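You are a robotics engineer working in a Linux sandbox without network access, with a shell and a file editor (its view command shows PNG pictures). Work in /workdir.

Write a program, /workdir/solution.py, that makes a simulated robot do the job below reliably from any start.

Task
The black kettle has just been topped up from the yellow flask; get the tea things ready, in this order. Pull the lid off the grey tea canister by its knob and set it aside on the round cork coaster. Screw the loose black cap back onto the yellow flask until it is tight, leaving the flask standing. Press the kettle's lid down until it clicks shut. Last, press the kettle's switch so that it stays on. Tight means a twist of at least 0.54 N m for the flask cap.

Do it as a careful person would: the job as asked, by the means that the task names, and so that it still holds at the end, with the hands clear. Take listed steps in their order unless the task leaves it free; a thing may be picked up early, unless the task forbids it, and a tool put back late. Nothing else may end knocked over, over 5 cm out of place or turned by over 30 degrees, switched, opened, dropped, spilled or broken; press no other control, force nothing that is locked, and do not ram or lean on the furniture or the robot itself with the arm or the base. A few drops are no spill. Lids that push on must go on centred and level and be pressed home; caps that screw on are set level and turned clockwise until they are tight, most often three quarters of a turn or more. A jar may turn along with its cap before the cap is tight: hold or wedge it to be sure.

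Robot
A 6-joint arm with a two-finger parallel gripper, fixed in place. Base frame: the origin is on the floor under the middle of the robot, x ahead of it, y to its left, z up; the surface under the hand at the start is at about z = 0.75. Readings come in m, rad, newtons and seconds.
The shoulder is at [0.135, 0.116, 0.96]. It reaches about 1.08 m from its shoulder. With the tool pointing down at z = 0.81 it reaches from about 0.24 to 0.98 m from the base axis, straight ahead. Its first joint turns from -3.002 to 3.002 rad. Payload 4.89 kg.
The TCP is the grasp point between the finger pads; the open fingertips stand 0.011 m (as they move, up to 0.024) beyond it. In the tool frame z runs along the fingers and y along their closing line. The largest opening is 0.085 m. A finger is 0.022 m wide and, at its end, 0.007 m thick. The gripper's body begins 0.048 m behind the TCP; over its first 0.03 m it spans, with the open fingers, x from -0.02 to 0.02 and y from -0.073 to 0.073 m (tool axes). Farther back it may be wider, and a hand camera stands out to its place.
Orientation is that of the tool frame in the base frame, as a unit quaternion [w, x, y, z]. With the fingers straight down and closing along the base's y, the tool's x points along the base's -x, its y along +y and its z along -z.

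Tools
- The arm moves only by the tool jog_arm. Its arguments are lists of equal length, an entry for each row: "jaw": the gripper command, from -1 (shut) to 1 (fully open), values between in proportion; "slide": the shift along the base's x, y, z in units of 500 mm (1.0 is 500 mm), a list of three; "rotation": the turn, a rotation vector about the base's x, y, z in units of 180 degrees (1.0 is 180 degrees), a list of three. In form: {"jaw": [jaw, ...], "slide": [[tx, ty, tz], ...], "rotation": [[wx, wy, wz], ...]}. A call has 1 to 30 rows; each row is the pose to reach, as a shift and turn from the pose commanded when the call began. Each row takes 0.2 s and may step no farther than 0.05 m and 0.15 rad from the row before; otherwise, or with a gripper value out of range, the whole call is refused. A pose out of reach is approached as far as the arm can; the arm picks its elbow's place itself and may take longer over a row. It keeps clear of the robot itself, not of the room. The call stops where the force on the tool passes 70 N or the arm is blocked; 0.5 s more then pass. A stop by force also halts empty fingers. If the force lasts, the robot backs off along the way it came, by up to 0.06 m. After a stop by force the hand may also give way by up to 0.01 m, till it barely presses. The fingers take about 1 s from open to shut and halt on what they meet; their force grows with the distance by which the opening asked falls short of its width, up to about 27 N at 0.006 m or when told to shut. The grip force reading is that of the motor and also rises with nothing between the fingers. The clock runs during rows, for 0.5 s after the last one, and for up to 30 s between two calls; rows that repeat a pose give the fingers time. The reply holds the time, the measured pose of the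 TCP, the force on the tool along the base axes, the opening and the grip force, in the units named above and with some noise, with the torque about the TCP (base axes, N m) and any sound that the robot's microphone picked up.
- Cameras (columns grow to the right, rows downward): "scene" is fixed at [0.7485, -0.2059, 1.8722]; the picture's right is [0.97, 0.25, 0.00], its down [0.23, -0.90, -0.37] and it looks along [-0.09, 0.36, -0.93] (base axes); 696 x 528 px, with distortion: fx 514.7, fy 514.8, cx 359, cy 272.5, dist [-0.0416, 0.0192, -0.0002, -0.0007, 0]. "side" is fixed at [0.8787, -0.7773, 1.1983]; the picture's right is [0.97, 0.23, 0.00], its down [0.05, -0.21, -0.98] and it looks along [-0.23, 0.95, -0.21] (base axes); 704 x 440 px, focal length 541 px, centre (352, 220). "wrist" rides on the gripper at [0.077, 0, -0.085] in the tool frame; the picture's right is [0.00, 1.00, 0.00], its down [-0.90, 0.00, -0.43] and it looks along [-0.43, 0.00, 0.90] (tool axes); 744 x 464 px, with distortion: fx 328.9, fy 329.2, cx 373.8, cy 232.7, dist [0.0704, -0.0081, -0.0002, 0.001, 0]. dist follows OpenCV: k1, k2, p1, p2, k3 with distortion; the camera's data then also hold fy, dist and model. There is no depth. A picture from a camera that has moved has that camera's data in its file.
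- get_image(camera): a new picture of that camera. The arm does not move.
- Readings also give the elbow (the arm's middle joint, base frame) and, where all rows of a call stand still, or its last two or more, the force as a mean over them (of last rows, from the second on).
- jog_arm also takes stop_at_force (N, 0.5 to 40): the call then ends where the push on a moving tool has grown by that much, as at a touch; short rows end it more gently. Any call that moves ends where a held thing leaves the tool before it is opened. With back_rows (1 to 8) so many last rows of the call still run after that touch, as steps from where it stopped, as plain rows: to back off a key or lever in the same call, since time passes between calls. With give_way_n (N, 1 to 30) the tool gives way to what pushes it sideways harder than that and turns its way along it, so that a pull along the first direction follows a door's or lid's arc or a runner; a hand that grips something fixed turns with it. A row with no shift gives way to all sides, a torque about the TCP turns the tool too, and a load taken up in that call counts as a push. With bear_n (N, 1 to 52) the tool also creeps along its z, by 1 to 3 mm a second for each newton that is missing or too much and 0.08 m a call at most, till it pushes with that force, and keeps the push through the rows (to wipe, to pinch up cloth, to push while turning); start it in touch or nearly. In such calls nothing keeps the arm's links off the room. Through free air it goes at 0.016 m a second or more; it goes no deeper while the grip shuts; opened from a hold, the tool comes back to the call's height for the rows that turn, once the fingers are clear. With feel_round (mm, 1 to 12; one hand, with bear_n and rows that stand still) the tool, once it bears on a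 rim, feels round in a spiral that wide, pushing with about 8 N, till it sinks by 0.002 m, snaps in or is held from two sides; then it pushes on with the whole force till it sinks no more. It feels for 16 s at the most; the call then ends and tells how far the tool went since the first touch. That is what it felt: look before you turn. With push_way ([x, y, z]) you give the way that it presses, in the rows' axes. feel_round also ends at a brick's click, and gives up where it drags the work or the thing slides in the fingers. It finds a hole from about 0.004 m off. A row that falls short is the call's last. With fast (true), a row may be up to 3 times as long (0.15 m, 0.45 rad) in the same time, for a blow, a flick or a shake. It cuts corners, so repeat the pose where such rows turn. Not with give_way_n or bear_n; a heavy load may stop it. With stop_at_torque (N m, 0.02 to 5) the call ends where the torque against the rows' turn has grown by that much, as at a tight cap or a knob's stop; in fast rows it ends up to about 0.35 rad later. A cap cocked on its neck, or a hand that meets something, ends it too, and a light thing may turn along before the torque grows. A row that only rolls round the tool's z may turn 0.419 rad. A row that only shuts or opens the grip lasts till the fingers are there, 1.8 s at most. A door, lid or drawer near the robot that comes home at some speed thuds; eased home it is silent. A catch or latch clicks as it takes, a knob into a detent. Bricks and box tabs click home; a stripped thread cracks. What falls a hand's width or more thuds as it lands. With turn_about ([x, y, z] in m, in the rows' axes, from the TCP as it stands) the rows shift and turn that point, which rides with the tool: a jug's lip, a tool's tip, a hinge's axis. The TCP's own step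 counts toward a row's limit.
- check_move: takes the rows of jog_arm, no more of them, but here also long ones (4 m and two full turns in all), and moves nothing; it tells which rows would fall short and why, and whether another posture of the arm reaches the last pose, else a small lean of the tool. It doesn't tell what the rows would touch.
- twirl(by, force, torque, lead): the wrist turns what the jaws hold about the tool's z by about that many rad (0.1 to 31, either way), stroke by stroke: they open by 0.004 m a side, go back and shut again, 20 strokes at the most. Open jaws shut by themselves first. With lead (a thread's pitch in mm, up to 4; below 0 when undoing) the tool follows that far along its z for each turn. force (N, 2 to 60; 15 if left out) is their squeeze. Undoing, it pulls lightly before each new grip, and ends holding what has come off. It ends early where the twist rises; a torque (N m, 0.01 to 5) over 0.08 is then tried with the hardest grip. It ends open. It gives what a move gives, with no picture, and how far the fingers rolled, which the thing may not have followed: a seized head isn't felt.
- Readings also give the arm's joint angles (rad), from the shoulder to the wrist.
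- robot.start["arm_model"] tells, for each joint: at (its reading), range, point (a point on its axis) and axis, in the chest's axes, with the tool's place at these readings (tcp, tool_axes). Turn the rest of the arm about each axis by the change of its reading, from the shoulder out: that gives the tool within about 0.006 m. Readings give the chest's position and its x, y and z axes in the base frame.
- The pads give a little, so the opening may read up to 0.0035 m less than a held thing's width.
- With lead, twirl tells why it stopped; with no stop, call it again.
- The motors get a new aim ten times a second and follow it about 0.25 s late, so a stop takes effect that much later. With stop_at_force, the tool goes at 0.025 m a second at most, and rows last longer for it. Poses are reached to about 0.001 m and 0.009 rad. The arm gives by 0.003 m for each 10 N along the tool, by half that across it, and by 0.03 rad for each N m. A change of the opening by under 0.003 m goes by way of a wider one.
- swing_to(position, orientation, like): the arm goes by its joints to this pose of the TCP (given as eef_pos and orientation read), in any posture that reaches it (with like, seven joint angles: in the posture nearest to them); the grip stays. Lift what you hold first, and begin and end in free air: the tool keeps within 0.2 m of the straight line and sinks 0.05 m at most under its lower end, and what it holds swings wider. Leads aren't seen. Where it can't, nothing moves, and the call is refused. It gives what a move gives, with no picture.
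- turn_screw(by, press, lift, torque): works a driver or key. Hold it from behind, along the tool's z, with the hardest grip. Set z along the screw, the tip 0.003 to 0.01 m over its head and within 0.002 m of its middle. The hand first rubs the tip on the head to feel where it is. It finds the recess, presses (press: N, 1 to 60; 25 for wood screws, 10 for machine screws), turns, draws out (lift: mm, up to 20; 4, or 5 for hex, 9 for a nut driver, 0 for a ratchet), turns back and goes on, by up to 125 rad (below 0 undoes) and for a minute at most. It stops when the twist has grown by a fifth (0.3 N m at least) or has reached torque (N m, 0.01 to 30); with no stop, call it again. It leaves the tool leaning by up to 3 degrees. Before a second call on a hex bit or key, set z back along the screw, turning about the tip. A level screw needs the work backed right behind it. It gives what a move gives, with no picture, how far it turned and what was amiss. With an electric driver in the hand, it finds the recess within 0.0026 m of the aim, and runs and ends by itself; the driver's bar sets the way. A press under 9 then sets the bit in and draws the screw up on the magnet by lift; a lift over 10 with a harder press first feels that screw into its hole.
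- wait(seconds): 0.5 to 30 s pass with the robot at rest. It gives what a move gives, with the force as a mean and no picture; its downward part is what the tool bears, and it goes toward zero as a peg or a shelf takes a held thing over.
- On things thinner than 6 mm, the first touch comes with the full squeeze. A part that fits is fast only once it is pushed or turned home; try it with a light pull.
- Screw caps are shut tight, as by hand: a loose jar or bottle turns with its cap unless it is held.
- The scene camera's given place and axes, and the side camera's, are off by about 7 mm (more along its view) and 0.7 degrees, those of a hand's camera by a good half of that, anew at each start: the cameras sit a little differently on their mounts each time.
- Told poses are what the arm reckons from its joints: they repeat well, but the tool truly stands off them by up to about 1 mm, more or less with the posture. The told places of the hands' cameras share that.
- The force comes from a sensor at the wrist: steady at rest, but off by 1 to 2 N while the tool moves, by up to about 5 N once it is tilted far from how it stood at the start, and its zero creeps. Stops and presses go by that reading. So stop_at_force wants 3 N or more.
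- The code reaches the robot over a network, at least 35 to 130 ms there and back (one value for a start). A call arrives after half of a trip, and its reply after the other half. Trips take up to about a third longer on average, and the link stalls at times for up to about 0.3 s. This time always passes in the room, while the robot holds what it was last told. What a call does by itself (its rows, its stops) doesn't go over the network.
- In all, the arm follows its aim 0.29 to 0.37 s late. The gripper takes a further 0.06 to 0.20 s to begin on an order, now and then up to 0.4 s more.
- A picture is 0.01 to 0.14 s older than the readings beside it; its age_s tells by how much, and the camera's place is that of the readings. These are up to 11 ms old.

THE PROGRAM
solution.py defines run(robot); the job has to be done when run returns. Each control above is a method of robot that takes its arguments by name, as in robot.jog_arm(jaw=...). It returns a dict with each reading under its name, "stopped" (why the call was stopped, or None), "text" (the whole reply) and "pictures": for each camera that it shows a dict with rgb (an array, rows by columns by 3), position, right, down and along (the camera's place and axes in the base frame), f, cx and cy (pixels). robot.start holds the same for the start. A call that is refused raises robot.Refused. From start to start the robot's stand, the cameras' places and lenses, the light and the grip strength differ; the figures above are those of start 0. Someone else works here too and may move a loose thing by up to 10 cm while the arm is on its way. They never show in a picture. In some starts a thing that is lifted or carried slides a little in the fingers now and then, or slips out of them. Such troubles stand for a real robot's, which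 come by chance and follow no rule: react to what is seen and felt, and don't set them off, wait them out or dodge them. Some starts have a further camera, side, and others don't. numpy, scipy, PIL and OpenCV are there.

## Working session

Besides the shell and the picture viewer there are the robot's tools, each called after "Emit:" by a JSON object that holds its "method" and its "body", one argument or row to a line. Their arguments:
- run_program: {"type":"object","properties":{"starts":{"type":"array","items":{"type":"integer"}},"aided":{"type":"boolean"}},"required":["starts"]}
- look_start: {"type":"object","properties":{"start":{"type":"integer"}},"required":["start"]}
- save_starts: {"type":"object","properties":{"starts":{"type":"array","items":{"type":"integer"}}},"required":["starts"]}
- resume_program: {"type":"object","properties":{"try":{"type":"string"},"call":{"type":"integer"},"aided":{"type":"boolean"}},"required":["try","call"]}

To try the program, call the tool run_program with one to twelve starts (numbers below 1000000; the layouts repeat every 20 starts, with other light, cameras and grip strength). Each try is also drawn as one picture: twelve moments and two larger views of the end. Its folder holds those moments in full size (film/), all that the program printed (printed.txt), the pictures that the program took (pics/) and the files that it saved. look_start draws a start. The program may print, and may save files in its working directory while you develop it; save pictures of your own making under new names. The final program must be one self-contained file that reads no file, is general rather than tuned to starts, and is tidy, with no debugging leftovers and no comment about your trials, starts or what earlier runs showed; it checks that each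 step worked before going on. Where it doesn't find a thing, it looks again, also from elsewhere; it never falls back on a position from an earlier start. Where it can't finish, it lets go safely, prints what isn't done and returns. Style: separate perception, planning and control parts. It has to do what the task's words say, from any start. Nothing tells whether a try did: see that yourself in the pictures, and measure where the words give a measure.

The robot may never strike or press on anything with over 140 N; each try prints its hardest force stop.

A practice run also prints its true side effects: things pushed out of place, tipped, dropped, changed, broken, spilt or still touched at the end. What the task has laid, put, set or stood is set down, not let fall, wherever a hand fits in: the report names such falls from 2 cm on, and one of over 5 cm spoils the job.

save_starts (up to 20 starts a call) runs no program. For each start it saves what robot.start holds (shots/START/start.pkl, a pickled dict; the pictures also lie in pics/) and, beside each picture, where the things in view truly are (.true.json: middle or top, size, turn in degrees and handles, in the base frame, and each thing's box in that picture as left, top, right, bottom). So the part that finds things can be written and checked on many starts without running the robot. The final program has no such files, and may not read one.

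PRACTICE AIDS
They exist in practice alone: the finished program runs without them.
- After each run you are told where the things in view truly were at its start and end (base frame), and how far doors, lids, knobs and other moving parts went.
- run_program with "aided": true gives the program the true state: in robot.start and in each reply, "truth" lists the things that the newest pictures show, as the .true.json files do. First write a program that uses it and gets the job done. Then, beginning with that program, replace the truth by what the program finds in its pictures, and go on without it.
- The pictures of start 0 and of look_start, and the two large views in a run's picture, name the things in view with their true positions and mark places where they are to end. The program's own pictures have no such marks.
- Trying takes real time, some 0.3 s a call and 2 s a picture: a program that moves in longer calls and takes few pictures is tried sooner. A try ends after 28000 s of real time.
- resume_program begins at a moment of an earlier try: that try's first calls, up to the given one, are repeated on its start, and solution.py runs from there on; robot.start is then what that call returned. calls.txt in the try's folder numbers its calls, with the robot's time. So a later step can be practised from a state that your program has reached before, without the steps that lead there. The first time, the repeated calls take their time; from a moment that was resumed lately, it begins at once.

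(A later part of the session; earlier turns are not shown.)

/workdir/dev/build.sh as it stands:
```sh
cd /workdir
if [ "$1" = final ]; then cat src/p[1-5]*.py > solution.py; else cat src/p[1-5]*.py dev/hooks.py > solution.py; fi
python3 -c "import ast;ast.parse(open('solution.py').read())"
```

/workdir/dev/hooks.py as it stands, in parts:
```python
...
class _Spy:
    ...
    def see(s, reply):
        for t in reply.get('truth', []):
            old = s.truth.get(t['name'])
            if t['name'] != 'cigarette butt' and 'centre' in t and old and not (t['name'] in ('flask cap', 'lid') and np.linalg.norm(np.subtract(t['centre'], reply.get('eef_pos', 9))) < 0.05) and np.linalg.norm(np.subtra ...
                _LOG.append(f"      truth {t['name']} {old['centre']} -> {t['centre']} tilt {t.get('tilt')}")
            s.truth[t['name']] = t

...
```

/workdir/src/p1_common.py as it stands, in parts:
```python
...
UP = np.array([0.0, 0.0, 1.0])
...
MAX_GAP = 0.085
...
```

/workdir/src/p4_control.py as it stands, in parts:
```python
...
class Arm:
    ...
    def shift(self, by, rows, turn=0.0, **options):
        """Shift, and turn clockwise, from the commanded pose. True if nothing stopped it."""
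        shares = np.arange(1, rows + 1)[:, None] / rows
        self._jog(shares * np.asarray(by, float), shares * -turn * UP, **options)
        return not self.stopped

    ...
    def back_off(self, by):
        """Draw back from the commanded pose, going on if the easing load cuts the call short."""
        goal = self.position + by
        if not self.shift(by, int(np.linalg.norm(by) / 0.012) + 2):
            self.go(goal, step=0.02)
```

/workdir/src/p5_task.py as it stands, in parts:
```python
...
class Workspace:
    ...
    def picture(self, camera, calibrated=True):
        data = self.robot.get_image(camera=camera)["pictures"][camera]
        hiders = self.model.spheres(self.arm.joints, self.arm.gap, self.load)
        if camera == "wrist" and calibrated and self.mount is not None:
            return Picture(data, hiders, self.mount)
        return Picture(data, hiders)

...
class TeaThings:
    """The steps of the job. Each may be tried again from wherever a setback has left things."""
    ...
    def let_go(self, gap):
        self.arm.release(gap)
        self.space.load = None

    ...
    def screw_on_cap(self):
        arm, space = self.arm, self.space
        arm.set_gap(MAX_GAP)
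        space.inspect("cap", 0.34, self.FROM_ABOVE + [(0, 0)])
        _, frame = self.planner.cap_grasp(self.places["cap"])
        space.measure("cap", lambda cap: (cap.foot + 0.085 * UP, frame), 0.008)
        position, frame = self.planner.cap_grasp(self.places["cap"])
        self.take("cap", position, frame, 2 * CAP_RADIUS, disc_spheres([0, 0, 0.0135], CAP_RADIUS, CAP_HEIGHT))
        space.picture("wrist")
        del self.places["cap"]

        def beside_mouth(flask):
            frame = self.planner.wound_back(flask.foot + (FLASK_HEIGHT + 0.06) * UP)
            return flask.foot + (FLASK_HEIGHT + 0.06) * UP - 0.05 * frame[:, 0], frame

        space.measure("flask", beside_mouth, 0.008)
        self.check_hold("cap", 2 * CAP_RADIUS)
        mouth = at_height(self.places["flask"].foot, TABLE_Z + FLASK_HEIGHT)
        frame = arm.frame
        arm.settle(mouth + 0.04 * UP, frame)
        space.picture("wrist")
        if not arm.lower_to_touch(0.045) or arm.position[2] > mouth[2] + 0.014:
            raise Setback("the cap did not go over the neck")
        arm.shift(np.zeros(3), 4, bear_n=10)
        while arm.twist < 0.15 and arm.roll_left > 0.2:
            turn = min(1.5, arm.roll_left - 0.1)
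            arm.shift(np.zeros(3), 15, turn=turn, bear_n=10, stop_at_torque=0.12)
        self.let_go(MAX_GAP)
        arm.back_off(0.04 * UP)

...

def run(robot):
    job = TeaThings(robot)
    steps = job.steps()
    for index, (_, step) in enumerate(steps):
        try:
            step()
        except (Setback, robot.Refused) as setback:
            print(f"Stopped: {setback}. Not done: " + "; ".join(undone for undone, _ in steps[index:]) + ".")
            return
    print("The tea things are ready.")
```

Emit:
{"method": "run_program", "body": {
  "starts": [0],
  "aided": true
}}

```text
start 0: the program ran to its end; ended at 224 s after 115 calls; force stops 0; side effects: none; picture: runs/013_start0/film.png
truly, at the start (base frame, m): canister middle [0.95, -0.08, 0.817], turned -90.0 degrees; yellow flask middle [0.65, -0.08, 0.856], turned -90.0 degrees; kettle lid middle [0.635, 0.33, 1.022], turned to 82.0 degrees (shut 0.0, open 82.0); kettle switch middle [0.638, 0.233, 0.788], turned to 0.0 degrees (shut 0.0, open 14.0)
truly, at the end (base frame, m): canister middle [0.95, -0.08, 0.817], turned -90.0 degrees; yellow flask middle [0.656, -0.079, 0.856], turned -170.0 degrees; kettle lid middle [0.586, 0.33, 0.965], turned to -0.0 degrees (shut 0.0, open 82.0); kettle switch middle [0.637, 0.234, 0.779], turned to 14.0 degrees (shut 0.0, open 14.0); flask cap middle [0.656, -0.079, 0.954], turned -68.0 degrees; kettle middle [0.614, 0.33, 0.864], turned 0.0 degrees; mug middle [0.53, 0.09, 0.797], turned -70.0 degrees; kettle base plug middle [0.78, 0.488, 0.9], turned 0.0 degrees; teaspoon middle [0.65, 0.17, 0.757], turned 2.0 degrees
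truly, parts that move: kettle lid turns from 0 (shut) to 82 (open) degrees: 82 at the start, -0 to 82 on the way, -0 at the end; kettle switch turns from 0 (shut) to 14 (open) degrees: 0 at the start, 0 to 14 on the way, 14 at the end
The tea things are ready.
calls 115 sim 224.2 real 138
```

```bash
cd /workdir; tail -n +20 runs/013_start0/log.txt | cut -c1-200
```

```text
  9 picture wrist
      search 0.83 flask [ 0.6475 -0.0826  0.75  ] yaw 0.0 err [-2.5 -2.6]
      fit 0.93 flask [ 0.6479 -0.0831  0.7502] yaw 0.0 err [-2.1 -3.1]
      mount [-1.  -2.4 -1.7  1.5  2.2  0.5] mouth [ 0.6497 -0.0806  0.962 ] worst 0.14
 10 t23 inspect/measure/travel n12 p[1.033, -0.0921, 0.9632] F[-0.4, 0.3, -0.2] M[-0.09, -0.07, -0.03] g0.0851  
 11 picture wrist
      search 0.81 coaster [ 1.1  -0.1   0.75] yaw 0.0 err [ 0. -0.]
      fit 1.00 coaster [ 1.0988 -0.1002  0.75  ] yaw 0.0 err [-1.2 -0.2]
 12 t25 inspect/measure/travel n5 p[0.8927, -0.082, 1.0198] F[0.2, -0.1, -0.3] M[-0.03, 0.03, -0.01] g0.0851  
 13 picture wrist
      search 0.91 lid [ 0.949 -0.081  0.871] yaw 0.0 err [-1. -1.]
      fit 1.00 lid [ 0.9489 -0.0806  0.8711] yaw 0.0 err [-1.1 -0.6]
 14 t27 move_lid/set_gap n1 p[0.8926, -0.082, 1.0199] F[0.2, 0.3, -0.1] M[-0.09, 0.02, -0.04] g0.0445  
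 15 t30 move_lid/measure/travel n5 p[0.9407, -0.0848, 0.9697] F[-0.6, -0.6, 0.4] M[-0.02, -0.02, -0.03] g0.0445  
 16 picture wrist
      search 0.72 lid [ 0.9504 -0.0806  0.871 ] yaw 0.0 err [ 0.4 -0.6]
      fit 1.00 lid [ 0.9495 -0.0807  0.871 ] yaw 0.0 err [-0.5 -0.7]
 17 t33 take/settle/go n2 p[0.9418, -0.0844, 0.9696] F[-0.5, -0.5, 0.1] M[-0.01, -0.02, -0.03] g0.0445  
 18 t36 move_lid/take/go n11 p[0.942, -0.0844, 0.9241] F[-0.5, -0.6, 0.7] M[-0.02, 0.02, -0.01] g0.0445  
      in hand lid [-12.9  -0.4  29.7] tilt 0 yaw -90.0 flask [0.65, -0.08, 0.856] -90.0 rel 0.0
 19 t37 take/settle/go n2 p[0.9417, -0.084, 0.9238] F[-0.4, -0.5, 0.2] M[-0.01, -0.01, -0.03] g0.0445  
      in hand lid [-12.8  -0.2  29.5] tilt 0 yaw -90.0 flask [0.65, -0.08, 0.856] -90.0 rel 0.0
 20 t39 move_lid/take/grip n2 p[0.9417, -0.0839, 0.924] F[-0.6, 0.1, 0.2] M[0.0, -0.03, 0.01] g0.0213  
      in hand lid [-13.3   0.8  29.4] tilt 0 yaw -90.0 flask [0.65, -0.08, 0.856] -90.0 rel 0.0
 21 t41 move_lid/take n6 p[0.9419, -0.0841, 0.9364] F[-0.7, -0.7, -0.6] M[0.01, -0.07, -0.04] g0.0213  ['heard: pop']
      in hand lid [-13.5   0.5  29.6] tilt 0 yaw -90.0 flask [0.65, -0.08, 0.856] -90.0 rel 0.0
 22 t45 <module>/move_lid n17 p[1.0912, -0.1156, 0.889] F[-0.2, -1.1, -0.2] M[0.04, 0.02, 0.03] g0.0213  
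      in hand lid [-12.7   0.4  29.9] tilt 0 yaw -90.0 flask [0.65, -0.08, 0.856] -90.0 rel 0.0
 23 t47 move_lid/settle/go n4 p[1.0919, -0.1164, 0.8382] F[0.2, -0.4, 0.1] M[-0.04, 0.1, -0.02] g0.0213  
      in hand lid [-12.6   0.7  30.1] tilt 0 yaw -90.0 flask [0.65, -0.08, 0.856] -90.0 rel 0.0
 24 t48 move_lid/settle/go n2 p[1.0915, -0.1153, 0.839] F[-0.4, -0.2, -0.2] M[-0.05, 0.01, -0.06] g0.0213  
      in hand lid [-13.    0.5  29.6] tilt 0 yaw -90.0 flask [0.65, -0.08, 0.856] -90.0 rel 0.0
 25 t52 move_lid/lower_to_touch n23 p[1.0919, -0.1158, 0.8083] F[-0.2, -0.5, 1.2] M[0.04, -0.01, -0.01] g0.0213 stopped in row 19: the force on the tool changed by as much as was ask 
      in hand lid [-12.    0.4  29.5] tilt 0 yaw -90.0 flask [0.65, -0.08, 0.856] -90.0 rel 0.0
 26 t54 let_go/release/set_gap n1 p[1.0919, -0.1157, 0.8084] F[-0.3, -0.7, 0.2] M[0.01, -0.02, 0.0] g0.044  
      in hand lid [-14.1   0.1  30.5] tilt 4 yaw -90.0 flask [0.65, -0.08, 0.856] -90.0 rel 0.0
 27 t56 <module>/move_lid n9 p[1.0804, -0.1143, 0.9553] F[-0.4, -0.7, -0.1] M[0.01, -0.06, -0.02] g0.044  
 28 t58 inspect/measure/travel n5 p[1.0376, -0.1043, 0.9421] F[-0.1, 0.1, -0.3] M[-0.05, -0.03, -0.01] g0.044  
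 29 picture wrist
      search 0.86 lid [ 1.0998 -0.1135  0.75  ] yaw 0.0 err [-0.2 -1.5]
      fit 1.00 lid [ 1.0989 -0.1127  0.7532] yaw 0.0 err [-1.1 -0.7]
 30 t60 screw_on_cap/set_gap n1 p[1.0376, -0.1042, 0.942] F[0.2, 0.3, -0.2] M[-0.07, 0.02, -0.04] g0.0851  
 31 t63 inspect/measure/travel n11 p[0.6986, -0.1428, 0.9998] F[0.7, 0.4, -0.1] M[-0.09, 0.09, -0.04] g0.0851  
 32 picture wrist
      search 0.86 cap [ 0.768 -0.16   0.75 ] yaw 0.0 err [-2. -0.]
      fit 1.00 cap [ 0.7687 -0.1604  0.75  ] yaw 0.0 err [-1.3 -0.4]
 33 t69 screw_on_cap/measure/travel n22 p[0.7065, -0.1407, 1.0106] F[-0.4, 0.0, -0.2] M[-0.02, -0.05, -0.01] g0.0851  
 34 t74 screw_on_cap/measure/travel n22 p[0.7124, -0.1363, 1.0111] F[-0.6, 0.3, 0.0] M[-0.06, -0.1, 0.02] g0.0851  
 35 t76 screw_on_cap/measure/travel n7 p[0.7693, -0.1606, 0.8347] F[-0.1, 0.1, 0.2] M[-0.01, 0.0, 0.01] g0.0851  
 36 picture wrist
      search 0.80 cap [ 0.7707 -0.1624  0.75  ] yaw 0.0 err [ 0.7 -2.4]
      fit 1.00 cap [ 0.7699 -0.161   0.75  ] yaw 0.0 err [-0.1 -1. ]
 37 t80 screw_on_cap/take/go n14 p[0.7696, -0.1603, 0.7741] F[-0.6, 0.4, 0.0] M[-0.06, -0.07, 0.0] g0.0851  
      in hand flask cap [ 0.1 -0.5 13.1] tilt 0 yaw -90.0 flask [0.65, -0.08, 0.856] -90.0 rel 0.0
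 38 t81 take/settle/go n2 p[0.7698, -0.1616, 0.7743] F[-0.4, 0.1, 0.0] M[-0.02, -0.04, 0.0] g0.0851  
      in hand flask cap [-0.8 -1.3 13.3] tilt 0 yaw -90.0 flask [0.65, -0.08, 0.856] -90.0 rel 0.0
 39 t82 take/settle/go n2 p[0.7697, -0.1612, 0.7732] F[0.0, 0.3, 0.0] M[-0.07, 0.0, 0.0] g0.0851  
      in hand flask cap [-0.6 -1.  12.2] tilt 0 yaw -90.0 flask [0.65, -0.08, 0.856] -90.0 rel 0.0
 40 t85 screw_on_cap/take/grip n2 p[0.7697, -0.1612, 0.7733] F[-0.2, 0.2, 0.0] M[-0.05, -0.01, 0.01] g0.0552  
      in hand flask cap [-0.7  0.4 12.3] tilt 0 yaw -90.0 flask [0.65, -0.08, 0.856] -90.0 rel 0.0
 41 t87 screw_on_cap/take n6 p[0.77, -0.1608, 0.7852] F[-0.4, 0.4, -0.4] M[-0.06, -0.04, -0.02] g0.0552  
      in hand flask cap [ 0.1  0.2 12.2] tilt 0 yaw -90.0 flask [0.65, -0.08, 0.856] -90.0 rel 0.0
 42 picture wrist
 43 t90 screw_on_cap/measure/travel n11 p[0.6125, -0.0467, 1.0226] F[-0.1, 0.7, -0.1] M[-0.1, 0.03, -0.01] g0.0552  
      in hand flask cap [-0.8 -0.2 12.6] tilt 1 yaw -91.0 flask [0.65, -0.08, 0.856] -90.0 rel 359.0
 44 picture wrist
      search 0.86 flask [ 0.6497 -0.0806  0.75  ] yaw 0.0 err [-0.3 -0.6]
      fit 1.00 flask [ 0.6495 -0.0808  0.7506] yaw 0.0 err [-0.5 -0.8]
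 45 t92 screw_on_cap/settle/go n4 p[0.6502, -0.081, 1.0018] F[-0.3, 0.5, 0.2] M[-0.09, -0.03, 0.0] g0.0552  
      in hand flask cap [-0.9  0.8 12.8] tilt 1 yaw -91.0 flask [0.65, -0.08, 0.856] -90.0 rel 359.0
 46 picture wrist
 47 t96 screw_on_cap/lower_to_touch n23 p[0.6498, -0.0809, 0.9699] F[-0.4, -0.2, 0.1] M[0.01, -0.06, 0.01] g0.0552 stopped in row 18: the force on the tool changed by as much as was ask 
      in hand flask cap [-1.2 -0.1 12.9] tilt 0 yaw -91.0 flask [0.648, -0.081, 0.856] -90.0 rel 359.0
 48 t98 <module>/screw_on_cap n4 p[0.6499, -0.0812, 0.9699] F[-2.7, -0.4, 9.1] M[0.15, 0.0, 0.01] g0.0552  
      in hand flask cap [-0.8  0.4 12.9] tilt 0 yaw -91.0 flask [0.649, -0.081, 0.856] -90.0 rel 359.0
 49 t103 <module>/screw_on_cap n15 p[0.651, -0.0805, 0.9691] F[0.9, 2.5, 8.2] M[0.0, 0.14, 0.03] g0.0552  
      in hand flask cap [-0.4  0.4 12.1] tilt 0 yaw -177.0 flask [0.652, -0.079, 0.856] -99.0 rel 282.0
 50 t107 <module>/screw_on_cap n15 p[0.651, -0.0812, 0.9682] F[1.0, 0.1, 8.3] M[-0.16, 0.11, 0.04] g0.0552  
      in hand flask cap [-1.3 -0.1 12.2] tilt 0 yaw 98.0 flask [0.653, -0.082, 0.856] -104.0 rel 202.0
 51 t111 <module>/screw_on_cap n15 p[0.6512, -0.0813, 0.9673] F[0.6, -1.6, 10.4] M[0.06, 0.23, 0.06] g0.0552  
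      in hand flask cap [-0.7  0.2 12.3] tilt 1 yaw 12.0 flask [0.651, -0.083, 0.856] -109.0 rel 121.0
 52 t113 <module>/screw_on_cap n15 p[0.6503, -0.0802, 0.9671] F[-0.2, 0.2, 0.6] M[0.04, -0.09, -0.07] g0.0552 stopped in row 10: the torque grew by the amount asked; the commanded  
      in hand flask cap [-1.5  0.3 13.1] tilt 0 yaw -26.0 flask [0.649, -0.081, 0.856] -138.0 rel 112.0
 53 t115 <module>/screw_on_cap n15 p[0.6506, -0.0803, 0.9671] F[-0.3, 0.3, 0.8] M[-0.02, -0.1, -0.08] g0.0552 stopped in row 3: the torque grew by the amount asked; the commanded p 
      in hand flask cap [-0.8  0.6 13.1] tilt 0 yaw -31.0 flask [0.65, -0.081, 0.856] -142.0 rel 111.0
 54 t116 <module>/screw_on_cap n15 p[0.6508, -0.0804, 0.9671] F[0.4, 0.1, 1.0] M[-0.02, 0.03, -0.09] g0.0552 stopped in row 3: the torque grew by the amount asked; the commanded p 
      in hand flask cap [-1.   0.4 13.1] tilt 0 yaw -32.0 flask [0.65, -0.081, 0.856] -144.0 rel 112.0
 55 t117 <module>/screw_on_cap n15 p[0.6511, -0.0804, 0.9669] F[0.2, 0.4, 1.2] M[-0.06, -0.01, -0.07] g0.0552 stopped in row 3: the torque grew by the amount asked; the commanded p 
      in hand flask cap [-1.2  0.4 12.9] tilt 0 yaw -35.0 flask [0.65, -0.081, 0.856] -147.0 rel 112.0
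 56 t118 <module>/screw_on_cap n15 p[0.6512, -0.0805, 0.9669] F[0.1, 0.6, 0.6] M[-0.1, -0.03, -0.08] g0.0552 stopped in row 3: the torque grew by the amount asked; the commanded p 
      in hand flask cap [-1.3  0.3 12.9] tilt 0 yaw -37.0 flask [0.65, -0.081, 0.856] -149.0 rel 112.0
 57 t120 <module>/screw_on_cap n15 p[0.6514, -0.0804, 0.9669] F[0.5, 0.8, 0.8] M[-0.09, 0.01, -0.07] g0.0552 stopped in row 3: the torque grew by the amount asked; the commanded p 
      in hand flask cap [-1.5  0.4 12.9] tilt 0 yaw -38.0 flask [0.65, -0.081, 0.856] -150.0 rel 112.0
 58 t121 <module>/screw_on_cap n15 p[0.6515, -0.0805, 0.9669] F[-0.2, 0.5, 0.8] M[-0.08, -0.03, -0.1] g0.0552 stopped in row 3: the torque grew by the amount asked; the commanded p 
      in hand flask cap [-1.6  0.3 12.9] tilt 0 yaw -39.0 flask [0.65, -0.081, 0.856] -151.0 rel 112.0
 59 t122 <module>/screw_on_cap n15 p[0.6517, -0.0804, 0.967] F[-0.3, 0.1, 1.5] M[0.04, -0.01, -0.1] g0.0552 stopped in row 3: the torque grew by the amount asked; the commanded p 
      in hand flask cap [-0.8  0.6 13. ] tilt 0 yaw -41.0 flask [0.651, -0.081, 0.856] -153.0 rel 112.0
 60 t123 <module>/screw_on_cap n15 p[0.6519, -0.0804, 0.967] F[-0.2, 0.8, 0.8] M[-0.08, -0.04, -0.08] g0.0552 stopped in row 3: the torque grew by the amount asked; the commanded p 
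      in hand flask cap [-1.   0.5 13. ] tilt 0 yaw -41.0 flask [0.651, -0.081, 0.856] -153.0 rel 112.0
 61 t124 <module>/screw_on_cap n15 p[0.6521, -0.0804, 0.967] F[0.4, 0.4, 0.7] M[-0.05, -0.02, -0.08] g0.0552 stopped in row 4: the torque grew by the amount asked; the commanded p 
      in hand flask cap [-1.2  0.5 13. ] tilt 0 yaw -43.0 flask [0.651, -0.081, 0.856] -155.0 rel 112.0
 62 t126 <module>/screw_on_cap n15 p[0.6522, -0.0804, 0.967] F[-0.9, 0.1, 1.4] M[-0.05, -0.11, -0.09] g0.0552 stopped in row 3: the torque grew by the amount asked; the commanded p 
      in hand flask cap [-1.3  0.6 13. ] tilt 0 yaw -43.0 flask [0.651, -0.081, 0.856] -155.0 rel 112.0
 63 t127 <module>/screw_on_cap n15 p[0.6523, -0.0803, 0.9669] F[-0.2, 0.4, 1.1] M[-0.06, -0.04, -0.07] g0.0552 stopped in row 3: the torque grew by the amount asked; the commanded p 
      in hand flask cap [-1.4  0.7 12.9] tilt 0 yaw -44.0 flask [0.651, -0.081, 0.856] -156.0 rel 112.0
 64 t128 <module>/screw_on_cap n15 p[0.6524, -0.0803, 0.9669] F[-0.1, 0.7, 1.4] M[-0.05, 0.0, -0.09] g0.0552 stopped in row 3: the torque grew by the amount asked; the commanded p 
      in hand flask cap [-1.5  0.7 12.9] tilt 0 yaw -44.0 flask [0.651, -0.081, 0.856] -156.0 rel 112.0
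 65 t129 <module>/screw_on_cap n15 p[0.6525, -0.0802, 0.9669] F[-0.2, 0.3, 1.0] M[-0.01, -0.06, -0.08] g0.0552 stopped in row 3: the torque grew by the amount asked; the commanded p 
      in hand flask cap [-0.6  0.8 12.9] tilt 0 yaw -45.0 flask [0.652, -0.081, 0.856] -157.0 rel 112.0
 66 t130 <module>/screw_on_cap n15 p[0.6525, -0.0801, 0.9669] F[0.1, 0.3, 1.1] M[0.02, -0.03, -0.09] g0.0552 stopped in row 3: the torque grew by the amount asked; the commanded p 
      in hand flask cap [-0.6  0.9 12.9] tilt 0 yaw -46.0 flask [0.652, -0.08, 0.856] -158.0 rel 112.0
 67 t131 <module>/screw_on_cap n15 p[0.6527, -0.0801, 0.9669] F[0.2, 0.3, 1.1] M[-0.01, -0.03, -0.07] g0.0552 stopped in row 4: the torque grew by the amount asked; the commanded p 
      in hand flask cap [-0.8  0.9 12.9] tilt 0 yaw -46.0 flask [0.652, -0.08, 0.856] -158.0 rel 112.0
 68 t132 <module>/screw_on_cap n15 p[0.6528, -0.0801, 0.967] F[-0.2, 0.5, 1.8] M[-0.04, 0.0, -0.09] g0.0552 stopped in row 3: the torque grew by the amount asked; the commanded p 
      in hand flask cap [-0.8 -0.1 13. ] tilt 0 yaw -47.0 flask [0.652, -0.08, 0.856] -159.0 rel 112.0
 69 t133 <module>/screw_on_cap n15 p[0.6528, -0.0803, 0.9671] F[0.3, 0.4, 1.6] M[-0.02, 0.05, -0.07] g0.0552 stopped in row 3: the torque grew by the amount asked; the commanded p 
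      in hand flask cap [-0.8 -0.3 13.1] tilt 0 yaw -47.0 flask [0.652, -0.08, 0.856] -159.0 rel 112.0
 70 t135 <module>/screw_on_cap n15 p[0.6529, -0.0802, 0.9671] F[-0.6, 0.3, 1.7] M[-0.04, -0.03, -0.1] g0.0552 stopped in row 3: the torque grew by the amount asked; the commanded p 
      in hand flask cap [-0.9 -0.2 13.1] tilt 0 yaw -48.0 flask [0.652, -0.08, 0.856] -160.0 rel 112.0
 71 t136 <module>/screw_on_cap n15 p[0.6531, -0.0802, 0.9671] F[-0.7, 0.8, 1.5] M[-0.11, -0.05, -0.12] g0.0552 stopped in row 3: the torque grew by the amount asked; the commanded p 
      in hand flask cap [-1.1 -0.2 13.1] tilt 0 yaw -48.0 flask [0.652, -0.08, 0.856] -160.0 rel 112.0
 72 t137 <module>/screw_on_cap n15 p[0.6532, -0.0801, 0.9671] F[0.2, 0.4, 1.0] M[-0.03, -0.03, -0.08] g0.0552 stopped in row 3: the torque grew by the amount asked; the commanded p 
      in hand flask cap [-1.2 -0.1 13.1] tilt 0 yaw -49.0 flask [0.652, -0.08, 0.856] -160.0 rel 111.0
 73 t138 <module>/screw_on_cap n15 p[0.6532, -0.0801, 0.9671] F[0.2, 0.1, 0.7] M[0.02, -0.05, -0.04] g0.0552 stopped in row 3: the torque grew by the amount asked; the commanded p 
      in hand flask cap [-1.2 -0.1 13.1] tilt 0 yaw -49.0 flask [0.652, -0.08, 0.856] -161.0 rel 112.0
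 74 t139 <module>/screw_on_cap n15 p[0.6533, -0.08, 0.9671] F[0.1, 0.6, 1.0] M[-0.07, -0.08, -0.04] g0.0552 stopped in row 3: the torque grew by the amount asked; the commanded p 
      in hand flask cap [-1.3 -0.  13.1] tilt 0 yaw -49.0 flask [0.653, -0.08, 0.856] -161.0 rel 112.0
 75 t140 <module>/screw_on_cap n15 p[0.6537, -0.0798, 0.9671] F[0.0, 0.5, 1.1] M[-0.05, -0.08, -0.08] g0.0552 stopped in row 3: the torque grew by the amount asked; the commanded p 
      in hand flask cap [-0.7  0.2 13.1] tilt 0 yaw -49.0 flask [0.653, -0.08, 0.856] -161.0 rel 112.0
 76 t142 <module>/screw_on_cap n15 p[0.6538, -0.0797, 0.9671] F[0.4, 0.3, 1.1] M[0.0, 0.0, -0.08] g0.0552 stopped in row 3: the torque grew by the amount asked; the commanded p 
      in hand flask cap [-0.8  0.3 13.1] tilt 0 yaw -50.0 flask [0.653, -0.08, 0.856] -162.0 rel 112.0
 77 t143 <module>/screw_on_cap n15 p[0.6539, -0.0797, 0.9671] F[0.4, 0.5, 1.5] M[-0.04, 0.04, -0.11] g0.0552 stopped in row 4: the torque grew by the amount asked; the commanded p 
      in hand flask cap [-0.9  0.3 13.1] tilt 0 yaw -50.0 flask [0.653, -0.08, 0.856] -162.0 rel 112.0
 78 t144 <module>/screw_on_cap n15 p[0.654, -0.0796, 0.9671] F[0.5, 0.4, 1.3] M[0.01, 0.03, -0.09] g0.0552 stopped in row 4: the torque grew by the amount asked; the commanded p 
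      in hand flask cap [-1.   0.4 13.1] tilt 0 yaw -50.0 flask [0.653, -0.08, 0.856] -162.0 rel 112.0
 79 t145 <module>/screw_on_cap n15 p[0.6541, -0.0795, 0.9671] F[0.6, 0.3, 1.4] M[0.02, 0.04, -0.06] g0.0552 stopped in row 3: the torque grew by the amount asked; the commanded p 
      in hand flask cap [-1.1  0.5 13.1] tilt 0 yaw -51.0 flask [0.653, -0.08, 0.856] -163.0 rel 112.0
 80 t146 <module>/screw_on_cap n15 p[0.6541, -0.0794, 0.9671] F[0.2, 0.7, 1.0] M[-0.08, -0.04, -0.07] g0.0552 stopped in row 3: the torque grew by the amount asked; the commanded p 
      in hand flask cap [-1.1  0.6 13.1] tilt 0 yaw -51.0 flask [0.653, -0.08, 0.856] -163.0 rel 112.0
 81 t148 <module>/screw_on_cap n15 p[0.6542, -0.0793, 0.9671] F[0.5, 1.0, 1.3] M[-0.06, 0.01, -0.07] g0.0552 stopped in row 4: the torque grew by the amount asked; the commanded p 
      in hand flask cap [-1.2  0.7 13.1] tilt 0 yaw -51.0 flask [0.653, -0.08, 0.856] -163.0 rel 112.0
 82 t149 <module>/screw_on_cap n15 p[0.6541, -0.0794, 0.9671] F[0.3, 1.0, 0.9] M[-0.08, -0.04, -0.07] g0.0552 stopped in row 3: the torque grew by the amount asked; the commanded p 
      in hand flask cap [-1.1  0.6 13.1] tilt 0 yaw -52.0 flask [0.653, -0.08, 0.856] -163.0 rel 111.0
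 83 t150 <module>/screw_on_cap n15 p[0.6542, -0.0794, 0.9671] F[0.3, 0.4, 0.8] M[-0.03, -0.04, -0.08] g0.0552 stopped in row 3: the torque grew by the amount asked; the commanded p 
      in hand flask cap [-1.2  0.6 13.1] tilt 0 yaw -52.0 flask [0.653, -0.08, 0.856] -164.0 rel 112.0
 84 t151 <module>/screw_on_cap n15 p[0.6543, -0.0793, 0.9671] F[0.5, 0.9, 1.0] M[-0.07, -0.02, -0.07] g0.0552 stopped in row 3: the torque grew by the amount asked; the commanded p 
      in hand flask cap [-1.3 -0.3 13.1] tilt 0 yaw -52.0 flask [0.653, -0.079, 0.856] -164.0 rel 112.0
 85 t153 let_go/release/set_gap n1 p[0.6542, -0.0793, 0.9671] F[0.0, 0.2, -0.4] M[-0.04, 0.0, -0.02] g0.0851  
      in hand flask cap [-1.3 -0.3 13.1] tilt 0 yaw -52.0 flask [0.653, -0.079, 0.856] -164.0 rel 112.0
 86 t154 screw_on_cap/back_off n5 p[0.6542, -0.0792, 1.0071] F[0.1, 0.3, -0.2] M[-0.05, 0.04, -0.02] g0.0851  
 87 t156 tighten_cap/set_gap n1 p[0.6542, -0.0793, 1.0071] F[0.1, 0.4, 0.1] M[-0.07, 0.02, -0.02] g0.0277  
 88 t162 tighten_cap/settle/go n22 p[0.6546, -0.0794, 0.9991] F[-0.1, -0.1, 0.0] M[0.0, 0.02, -0.02] g0.0277  
      in hand flask cap [ 1.5 -0.6 45.1] tilt 0 yaw -52.0 flask [0.653, -0.079, 0.856] -164.0 rel 112.0
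 89 t163 tighten_cap/settle/go n4 p[0.6548, -0.0792, 0.998] F[0.0, -0.2, 0.6] M[0.01, 0.01, -0.01] g0.0277  
      in hand flask cap [ 1.7 -0.2 44. ] tilt 0 yaw -52.0 flask [0.653, -0.079, 0.856] -164.0 rel 112.0
 90 t165 tighten_cap/lower_to_touch n11 p[0.6546, -0.0795, 0.9885] F[-0.5, 0.5, 1.0] M[-0.07, -0.07, -0.02] g0.0277 stopped in row 8: the force on the tool changed by as much as was aske 
      in hand flask cap [ 1.6  0.2 34.5] tilt 0 yaw -52.0 flask [0.653, -0.079, 0.856] -164.0 rel 112.0
 91 t169 <module>/tighten_cap n10 p[0.6548, -0.0796, 0.9871] F[-6.9, 3.0, 51.8] M[0.16, 0.38, 0.0] g0.03  
      in hand flask cap [ 0.9 -0.5 33.1] tilt 0 yaw -52.0 flask [0.654, -0.08, 0.856] -164.0 rel 112.0
 92 t170 <module>/tighten_cap n2 p[0.6551, -0.0793, 0.9871] F[-6.9, 4.1, 52.0] M[0.14, 0.33, 0.35] g0.03  
      in hand flask cap [ 1.3  0.2 33.1] tilt 0 yaw -55.0 flask [0.654, -0.079, 0.856] -164.0 rel 109.0
 93 t171 <module>/tighten_cap n2 p[0.6552, -0.0791, 0.9871] F[-6.5, 2.3, 51.3] M[0.07, 0.29, 0.44] g0.03  
      in hand flask cap [ 1.5 -0.2 33.1] tilt 0 yaw -59.0 flask [0.654, -0.079, 0.856] -165.0 rel 106.0
 94 t172 <module>/tighten_cap n2 p[0.6553, -0.0795, 0.9871] F[-3.7, 3.1, 51.4] M[0.29, 0.26, 0.59] g0.03  
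      in hand flask cap [ 0.8  0.3 33.1] tilt 0 yaw -63.0 flask [0.654, -0.079, 0.856] -166.0 rel 103.0
 95 t173 <module>/tighten_cap n2 p[0.656, -0.0795, 0.9874] F[-3.2, 3.1, 51.1] M[0.32, 0.23, 0.65] g0.03  
      in hand flask cap [ 1.   1.  33.4] tilt 0 yaw -67.0 flask [0.656, -0.078, 0.856] -169.0 rel 102.0
 96 t175 tighten_cap/back_off n6 p[0.6539, -0.0796, 0.9955] F[-0.3, 0.2, 0.5] M[-0.05, 0.01, 0.0] g0.0277 stopped in row 6: the held thing left the tool; the commanded pose is  
      in hand flask cap [-1.8  1.4 41.5] tilt 0 yaw -68.0 flask [0.656, -0.079, 0.856] -170.0 rel 102.0
 97 t176 tighten_cap/back_off/go n4 p[0.6559, -0.0794, 1.0373] F[-0.2, -0.1, -0.4] M[0.01, -0.01, 0.01] g0.0277  
 98 t178 shut_kettle/set_gap n1 p[0.6559, -0.0795, 1.0373] F[-0.3, -0.1, -0.3] M[0.02, -0.03, 0.0] g0.0437  
 99 t180 look_at_kettle/measure/travel n10 p[0.6025, 0.2043, 1.1895] F[0.2, 0.5, -0.3] M[-0.05, 0.04, -0.03] g0.0437  
100 picture wrist
      search 0.40 open kettle [0.578 0.32  0.75 ] yaw 0.0 err 
      fit 0.51 open kettle [0.5821 0.3284 0.75  ] yaw -0.2 err 
101 t183 shut_kettle/travel n5 p[0.6807, 0.3286, 1.1412] F[-0.3, 0.2, 0.5] M[-0.03, -0.05, 0.0] g0.0437  
      truth mug [0.53, 0.09, 0.797] -> [0.96, 0.41, 0.797] tilt 0
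102 t188 <module>/shut_kettle n22 p[0.6461, 0.3277, 1.0733] F[0.4, 0.5, 0.1] M[-0.07, 0.05, -0.02] g0.0437  
      truth mug [0.96, 0.41, 0.797] -> [0.53, 0.09, 0.797] tilt 0
      truth mug [0.53, 0.09, 0.797] -> [0.96, 0.41, 0.797] tilt 0
103 t193 <module>/shut_kettle n21 p[0.5722, 0.3285, 1.0128] F[0.3, 0.0, 0.3] M[-0.03, 0.07, 0.0] g0.0437  ['heard: click']
      truth kettle lid [0.634, 0.33, 1.022] -> [0.586, 0.33, 0.965] tilt None
      truth mug [0.96, 0.41, 0.797] -> [0.53, 0.09, 0.797] tilt 0
      truth mug [0.53, 0.09, 0.797] -> [0.96, 0.41, 0.797] tilt 0
104 t197 shut_kettle/lower_to_touch n16 p[0.5717, 0.3277, 0.993] F[-0.9, -0.5, 2.9] M[0.12, -0.01, 0.01] g0.044 stopped in row 16: the force on the tool changed by as much as was ask 
      truth mug [0.96, 0.41, 0.797] -> [0.53, 0.09, 0.797] tilt 0
      truth mug [0.53, 0.09, 0.797] -> [0.96, 0.41, 0.797] tilt 0
105 t199 shut_kettle/back_off n8 p[0.5713, 0.3279, 1.0723] F[-0.2, 0.3, -0.5] M[-0.05, 0.0, -0.02] g0.0437  
      truth mug [0.96, 0.41, 0.797] -> [0.53, 0.09, 0.797] tilt 0
106 t201 look_at_kettle/measure/travel n6 p[0.6022, 0.2084, 1.1897] F[0.4, 0.2, -0.2] M[-0.02, 0.07, -0.02] g0.0437  
107 picture wrist
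      search 0.47 kettle [0.5821 0.3284 0.75  ] yaw 0.0 err 
      fit 0.72 kettle [0.5819 0.3282 0.75  ] yaw 0.1 err 
108 t204 switch_on/set_gap n1 p[0.6022, 0.2085, 1.1896] F[0.3, -0.3, -0.4] M[0.07, 0.05, 0.0] g0.0  
109 t208 switch_on/travel n19 p[0.6809, 0.1561, 1.0187] F[-0.5, -1.2, 0.5] M[0.15, -0.05, -0.05] g0.0  
      truth mug [0.53, 0.09, 0.797] -> [0.96, 0.41, 0.797] tilt 0
110 t211 switch_on/go n12 p[0.6465, 0.2157, 0.8301] F[0.4, -1.6, 0.2] M[0.23, 0.08, -0.06] g0.0  
      truth mug [0.96, 0.41, 0.797] -> [0.53, 0.09, 0.797] tilt 0
      truth mug [0.53, 0.09, 0.797] -> [0.96, 0.41, 0.797] tilt 0
111 t215 switch_on/lower_to_touch n16 p[0.6472, 0.2163, 0.8005] F[0.1, -1.1, 0.9] M[0.13, 0.01, -0.04] g0.0  ['heard: click']
      truth kettle switch [0.638, 0.233, 0.788] -> [0.637, 0.234, 0.779] tilt None
      truth mug [0.96, 0.41, 0.797] -> [0.53, 0.09, 0.797] tilt 0
      truth mug [0.53, 0.09, 0.797] -> [0.96, 0.41, 0.797] tilt 0
112 t217 switch_on/back_off n4 p[0.6462, 0.2161, 0.8294] F[-0.3, -1.0, -0.1] M[0.16, 0.0, -0.1] g0.0  
      truth mug [0.96, 0.41, 0.797] -> [0.53, 0.09, 0.797] tilt 0
      truth mug [0.53, 0.09, 0.797] -> [0.96, 0.41, 0.797] tilt 0
113 t220 switch_on/go n12 p[0.6809, 0.1564, 1.0186] F[-0.3, -0.9, -0.3] M[0.13, 0.02, -0.1] g0.0  
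      truth mug [0.96, 0.41, 0.797] -> [0.53, 0.09, 0.797] tilt 0
      truth mug [0.53, 0.09, 0.797] -> [0.96, 0.41, 0.797] tilt 0
114 t224 look_at_kettle/measure/travel n18 p[0.6025, 0.2084, 1.19] F[0.3, 0.1, -0.3] M[-0.03, 0.07, -0.02] g0.0  
      truth mug [0.96, 0.41, 0.797] -> [0.53, 0.09, 0.797] tilt 0
115 picture wrist
      search 0.46 kettle [0.5819 0.3282 0.75  ] yaw 0.0 err 
      fit 0.70 kettle [0.5824 0.3285 0.75  ] yaw 0.1 err 
```

```bash
cd /workdir; python3 - <<'E'
s=open('src/p5_task.py').read()
a=s.index('        arm.shift(np.zeros(3), 4, bear_n=10)'); b=s.index('        self.let_go(MAX_GAP)')
s=s[:a]+'''        arm.shift(np.zeros(3), 4, bear_n=15)
        arm.shift(np.zeros(3), 30, turn=3.0, bear_n=15, stop_at_torque=0.12)
        if not arm.stopped:
            arm.shift(np.zeros(3), 30, turn=min(2.4, arm.roll_left - 0.1), bear_n=15, stop_at_torque=0.10)
'''+s[b:]
a=s.index('def run(robot)')
s=s[:a]+'''def run(robot):
    job = TeaThings(robot)
    steps = job.steps()
    for index, (_, step) in enumerate(steps):
        for _ in range(2):
            try:
                step()
                break
            except (Setback, robot.Refused) as setback:
                reason = setback
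                job.space.picture("wrist")
                job.space.picture("scene")
                job.let_go(MAX_GAP)
                job.arm.back_off(0.1 * UP)
        else:
            print(f"Stopped: {reason}. Not done: " + "; ".join(undone for undone, _ in steps[index:]) + ".")
            return
    print("The tea things are ready.")
'''
s=s.replace('''        del self.places["cap"]
''','''        cap = self.places.pop("cap")
        try:
            self.fit_cap()
        except Setback:
            self.places["cap"] = cap
            raise

    def fit_cap(self):
        arm, space = self.arm, self.space
''')
open('src/p5_task.py','w').write(s)
s=open('dev/hooks.py').read()
s=s.replace("t['name'] != 'cigarette butt'","t['name'] not in ('cigarette butt', 'mug')")
open('dev/hooks.py','w').write(s)
E
sh dev/build.sh
```

```text
(no output)
```

Emit:
{"method": "run_program", "body": {
  "starts": [1,2,3,4,5,6],
  "aided": true
}}

```text
start 1: the program ran to its end; ended at 88 s after 47 calls; force stops 1, the hardest at 104 N; side effects: none; picture: runs/014_start1/film.png
truly, at the start (base frame, m): canister middle [0.85, -0.08, 0.817], turned -90.0 degrees; yellow flask middle [0.55, -0.08, 0.856], turned -90.0 degrees; kettle lid middle [0.535, 0.33, 1.022], turned to 82.0 degrees (shut 0.0, open 82.0); kettle switch middle [0.538, 0.233, 0.788], turned to 0.0 degrees (shut 0.0, open 14.0)
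truly, at the end (base frame, m): canister middle [0.85, -0.08, 0.817], turned -90.0 degrees; yellow flask middle [0.55, -0.08, 0.856], turned -90.0 degrees; kettle lid middle [0.535, 0.33, 1.022], turned to 82.0 degrees (shut 0.0, open 82.0); kettle switch middle [0.538, 0.233, 0.788], turned to 0.0 degrees (shut 0.0, open 14.0); lid middle [0.85, -0.08, 0.893], turned -91.0 degrees; coaster middle [1.0, -0.1, 0.753], turned -90.0 degrees; flask cap middle [0.67, -0.16, 0.761], turned -90.0 degrees; cleaning cloth middle [0.848, 0.137, 0.755], its own corners [[0.754, 0.028, 0.753], [0.963, 0.038, 0.757], [0.87, 0.171, 0.759], [0.734, 0.233, 0.755]], 88% lying open; mid-desk ashtray lid middle [1.15, 0.1, 0.783], turned -15.0 degrees; mid-desk ashtray middle [1.15, 0.1, 0.767], turned -90.0 degrees; cigarette butt middle [1.158, 0.107, 0.758], turned 82.0 degrees; cigarette butt middle [1.172, 0.099, 0.758], turned -85.0 degrees; sponge middle [1.05, 0.24, 0.766]
truly, parts that move: kettle lid turns from 0 (shut) to 82 (open) degrees: 82 at the start, 82 to 82 on the way, 82 at the end; kettle switch turns from 0 (shut) to 14 (open) degrees: 0 at the start, 0 to 0 on the way, 0 at the end; middle desk drawer slides from 0 (shut) to 290 (open) mm: 0 at the start, 0 to 0 on the way, 0 at the end
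setback 26 the fingers missed the lid
setback 43 the arm was stopped in row 21: the force on the tool passed its limit at 104 N (the readings are from after the stop); the commanded pose is now the measured one
Stopped: the arm was stopped in row 21: the force on the tool passed its limit at 104 N (the readings are from after the stop); the commanded pose is now the measured one. Not done: the canister's lid is not on the coaster; the cap is not screwed onto the flask; the cap is not tight; the kettle's lid is not shut; the kettle is not switched on.
calls 47 sim 87.6 real 64

start 2: the program ran to its end; ended at 198 s after 81 calls; force stops 0; side effects: none; picture: runs/014_start2/film.png
truly, at the start (base frame, m): canister middle [0.85, -0.13, 0.817], turned -90.0 degrees; yellow flask middle [0.55, -0.13, 0.856], turned -90.0 degrees; kettle lid middle [0.535, 0.28, 1.022], turned to 82.0 degrees (shut 0.0, open 82.0); kettle switch middle [0.538, 0.183, 0.788], turned to 0.0 degrees (shut 0.0, open 14.0)
truly, at the end (base frame, m): canister middle [0.85, -0.13, 0.817], turned -90.0 degrees; yellow flask middle [0.552, -0.132, 0.856], turned -96.0 degrees; kettle lid middle [0.486, 0.28, 0.965], turned to -0.0 degrees (shut 0.0, open 82.0); kettle switch middle [0.537, 0.184, 0.779], turned to 14.0 degrees (shut 0.0, open 14.0); flask cap middle [0.552, -0.132, 0.954], turned 5.0 degrees; kettle middle [0.514, 0.28, 0.864], turned 0.0 degrees; mug middle [0.43, 0.04, 0.797], turned -70.0 degrees; kettle base plug middle [0.68, 0.438, 0.9], turned 0.0 degrees; teaspoon middle [0.55, 0.12, 0.757], turned 2.0 degrees; kettle base middle [0.482, 0.28, 0.761], turned 0.0 degrees
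truly, parts that move: kettle lid turns from 0 (shut) to 82 (open) degrees: 82 at the start, -0 to 82 on the way, -0 at the end; kettle switch turns from 0 (shut) to 14 (open) degrees: 0 at the start, 0 to 14 on the way, 14 at the end; surface cleaner bottle trigger turns from 0 (shut) to 20 (open) degrees: -0 at the start, -0 to -0 on the way, -0 at the end
The tea things are ready.
calls 81 sim 198.2 real 136

start 3: the program ran to its end; ended at 76 s after 45 calls; force stops 2, the hardest at 74 N; side effects: none; picture: runs/014_start3/film.png
truly, at the start (base frame, m): canister middle [0.9, -0.08, 0.817], turned -90.0 degrees; yellow flask middle [0.6, -0.08, 0.856], turned -90.0 degrees; kettle lid middle [0.585, 0.331, 1.022], turned to 82.0 degrees (shut 0.0, open 82.0); kettle switch middle [0.587, 0.233, 0.788], turned to 0.0 degrees (shut 0.0, open 14.0)
truly, at the end (base frame, m): canister middle [0.9, -0.081, 0.817], turned -88.0 degrees; yellow flask middle [0.6, -0.08, 0.856], turned -90.0 degrees; kettle lid middle [0.585, 0.331, 1.022], turned to 82.0 degrees (shut 0.0, open 82.0); kettle switch middle [0.587, 0.233, 0.788], turned to 0.0 degrees (shut 0.0, open 14.0); lid middle [0.9, -0.081, 0.893], turned -87.0 degrees; coaster middle [1.05, -0.1, 0.753], turned -90.0 degrees; flask cap middle [0.72, -0.16, 0.761], turned -90.0 degrees; cleaning cloth middle [0.898, 0.138, 0.755], its own corners [[0.804, 0.028, 0.753], [1.013, 0.038, 0.757], [0.92, 0.171, 0.759], [0.784, 0.233, 0.755]], 88% lying open; mid-desk ashtray lid middle [1.2, 0.1, 0.783], turned -15.0 degrees; cigarette butt middle [1.195, 0.096, 0.758], turned -78.0 degrees; mid-desk ashtray middle [1.2, 0.1, 0.767], turned -90.0 degrees; cigarette butt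 middle [1.208, 0.107, 0.758], turned 82.0 degrees; cigarette butt middle [1.222, 0.099, 0.758], turned -85.0 degrees
truly, parts that move: kettle lid turns from 0 (shut) to 82 (open) degrees: 82 at the start, 82 to 82 on the way, 82 at the end; kettle switch turns from 0 (shut) to 14 (open) degrees: 0 at the start, 0 to 0 on the way, 0 at the end; left desk drawer slides from 0 (shut) to 290 (open) mm: 0 at the start, 0 to 0 on the way, 0 at the end
setback 24 the arm was stopped in row 22: the force on the tool passed its limit at 74 N (the readings are from after the stop); the commanded pose is now the measured one
setback 41 the arm was stopped in row 22: the force on the tool passed its limit at 70 N (the readings are from after the stop); the commanded pose is now the measured one
Stopped: the arm was stopped in row 22: the force on the tool passed its limit at 70 N (the readings are from after the stop); the commanded pose is now the measured one. Not done: the canister's lid is not on the coaster; the cap is not screwed onto the flask; the cap is not tight; the kettle's lid is not shut; the kettle is not switched on.
calls 45 sim 75.5 real 63

start 4: the program ran to its end; ended at 182 s after 83 calls; force stops 0; side effects: none; picture: runs/014_start4/film.png
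truly, at the start (base frame, m): canister middle [0.95, -0.08, 0.817], turned -90.0 degrees; yellow flask middle [0.65, -0.08, 0.856], turned -90.0 degrees; kettle lid middle [0.635, 0.33, 1.022], turned to 82.0 degrees (shut 0.0, open 82.0); kettle switch middle [0.638, 0.233, 0.788], turned to 0.0 degrees (shut 0.0, open 14.0); kettle middle [0.614, 0.33, 0.864], turned 0.0 degrees
truly, at the end (base frame, m): canister middle [0.95, -0.08, 0.817], turned -90.0 degrees; yellow flask middle [0.651, -0.08, 0.856], turned -97.0 degrees; kettle lid middle [0.586, 0.33, 0.965], turned to -0.0 degrees (shut 0.0, open 82.0); kettle switch middle [0.637, 0.234, 0.779], turned to 14.0 degrees (shut 0.0, open 14.0); flask cap middle [0.651, -0.08, 0.954], turned 5.0 degrees; kettle middle [0.614, 0.33, 0.864], turned 0.0 degrees; mug middle [0.53, 0.09, 0.797], turned -70.0 degrees; kettle base plug middle [0.78, 0.488, 0.9], turned 0.0 degrees; teaspoon middle [0.65, 0.17, 0.757], turned 2.0 degrees; kettle base middle [0.582, 0.33, 0.761], turned 0.0 degrees
truly, parts that move: kettle lid turns from 0 (shut) to 82 (open) degrees: 82 at the start, -0 to 82 on the way, -0 at the end; kettle switch turns from 0 (shut) to 14 (open) degrees: 0 at the start, 0 to 14 on the way, 14 at the end
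The tea things are ready.
calls 83 sim 181.6 real 120

start 5: the program ran to its end; ended at 72 s after 41 calls; force stops 2, the hardest at 78 N; side effects: none; picture: runs/014_start5/film.png
truly, at the start (base frame, m): canister middle [0.85, -0.08, 0.817], turned -90.0 degrees; yellow flask middle [0.55, -0.08, 0.856], turned -90.0 degrees; kettle lid middle [0.535, 0.33, 1.022], turned to 82.0 degrees (shut 0.0, open 82.0); kettle switch middle [0.538, 0.233, 0.788], turned to 0.0 degrees (shut 0.0, open 14.0); lid middle [0.85, -0.08, 0.893], turned -90.0 degrees; flask cap middle [0.67, -0.16, 0.761], turned -90.0 degrees
truly, at the end (base frame, m): canister middle [0.858, -0.079, 0.817], turned -94.0 degrees; yellow flask middle [0.55, -0.08, 0.856], turned -90.0 degrees; kettle lid middle [0.535, 0.33, 1.022], turned to 82.0 degrees (shut 0.0, open 82.0); kettle switch middle [0.538, 0.233, 0.788], turned to 0.0 degrees (shut 0.0, open 14.0); lid middle [0.858, -0.08, 0.892], turned -91.0 degrees; coaster middle [1.0, -0.1, 0.753], turned -90.0 degrees; flask cap middle [0.67, -0.16, 0.761], turned -90.0 degrees; cleaning cloth middle [0.848, 0.137, 0.755], its own corners [[0.754, 0.028, 0.753], [0.963, 0.038, 0.757], [0.87, 0.171, 0.759], [0.734, 0.233, 0.755]], 88% lying open; mid-desk ashtray lid middle [1.15, 0.1, 0.783], turned -15.0 degrees; cigarette butt middle [1.145, 0.096, 0.758], turned -78.0 degrees; mid-desk ashtray middle [1.15, 0.1, 0.767], turned -90.0 degrees; cigarette butt middle [1.158, 0.107, 0.758], turned 82.0 degrees; cigarette butt middle [1.172, 0.099, 0.758], turned -85.0 degrees
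truly, parts that move: kettle lid turns from 0 (shut) to 82 (open) degrees: 82 at the start, 82 to 82 on the way, 82 at the end; kettle switch turns from 0 (shut) to 14 (open) degrees: 0 at the start, 0 to 0 on the way, 0 at the end
setback 20 the arm was stopped in row 21: the force on the tool passed its limit at 70 N (the readings are from after the stop); the commanded pose is now the measured one
setback 37 the arm was stopped in row 21: the force on the tool passed its limit at 78 N (the readings are from after the stop); the commanded pose is now the measured one
Stopped: the arm was stopped in row 21: the force on the tool passed its limit at 78 N (the readings are from after the stop); the commanded pose is now the measured one. Not done: the canister's lid is not on the coaster; the cap is not screwed onto the flask; the cap is not tight; the kettle's lid is not shut; the kettle is not switched on.
calls 41 sim 72.3 real 64

start 6: the program ran to its end; ended at 200 s after 81 calls; force stops 0; side effects: none; picture: runs/014_start6/film.png
truly, at the start (base frame, m): canister middle [0.85, -0.13, 0.817], turned -90.0 degrees; yellow flask middle [0.55, -0.13, 0.856], turned -90.0 degrees; kettle lid middle [0.535, 0.281, 1.022], turned to 82.0 degrees (shut 0.0, open 82.0); kettle switch middle [0.537, 0.183, 0.788], turned to 0.0 degrees (shut 0.0, open 14.0); kettle middle [0.513, 0.28, 0.864], turned 0.0 degrees; mug middle [0.43, 0.04, 0.797], turned -70.0 degrees; teaspoon middle [0.55, 0.12, 0.757], turned 2.0 degrees
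truly, at the end (base frame, m): canister middle [0.85, -0.13, 0.817], turned -90.0 degrees; yellow flask middle [0.551, -0.132, 0.856], turned -106.0 degrees; kettle lid middle [0.486, 0.281, 0.965], turned to -0.0 degrees (shut 0.0, open 82.0); kettle switch middle [0.537, 0.184, 0.779], turned to 14.0 degrees (shut 0.0, open 14.0); flask cap middle [0.551, -0.132, 0.954], turned -8.0 degrees; kettle middle [0.513, 0.28, 0.864], turned 0.0 degrees; mug middle [0.43, 0.04, 0.797], turned -70.0 degrees; kettle base plug middle [0.68, 0.438, 0.9], turned 0.0 degrees; teaspoon middle [0.55, 0.12, 0.757], turned 2.0 degrees; kettle base middle [0.482, 0.28, 0.761], turned 0.0 degrees
truly, parts that move: kettle lid turns from 0 (shut) to 82 (open) degrees: 82 at the start, -0 to 82 on the way, -0 at the end; kettle switch turns from 0 (shut) to 14 (open) degrees: 0 at the start, 0 to 14 on the way, 14 at the end; middle desk drawer slides from 0 (shut) to 290 (open) mm: 0 at the start, 0 to 0 on the way, 0 at the end; surface cleaner bottle trigger turns from 0 (shut) to 20 (open) degrees: -0 at the start, -0 to -0 on the way, -0 at the end
The tea things are ready.
calls 81 sim 199.5 real 141
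```

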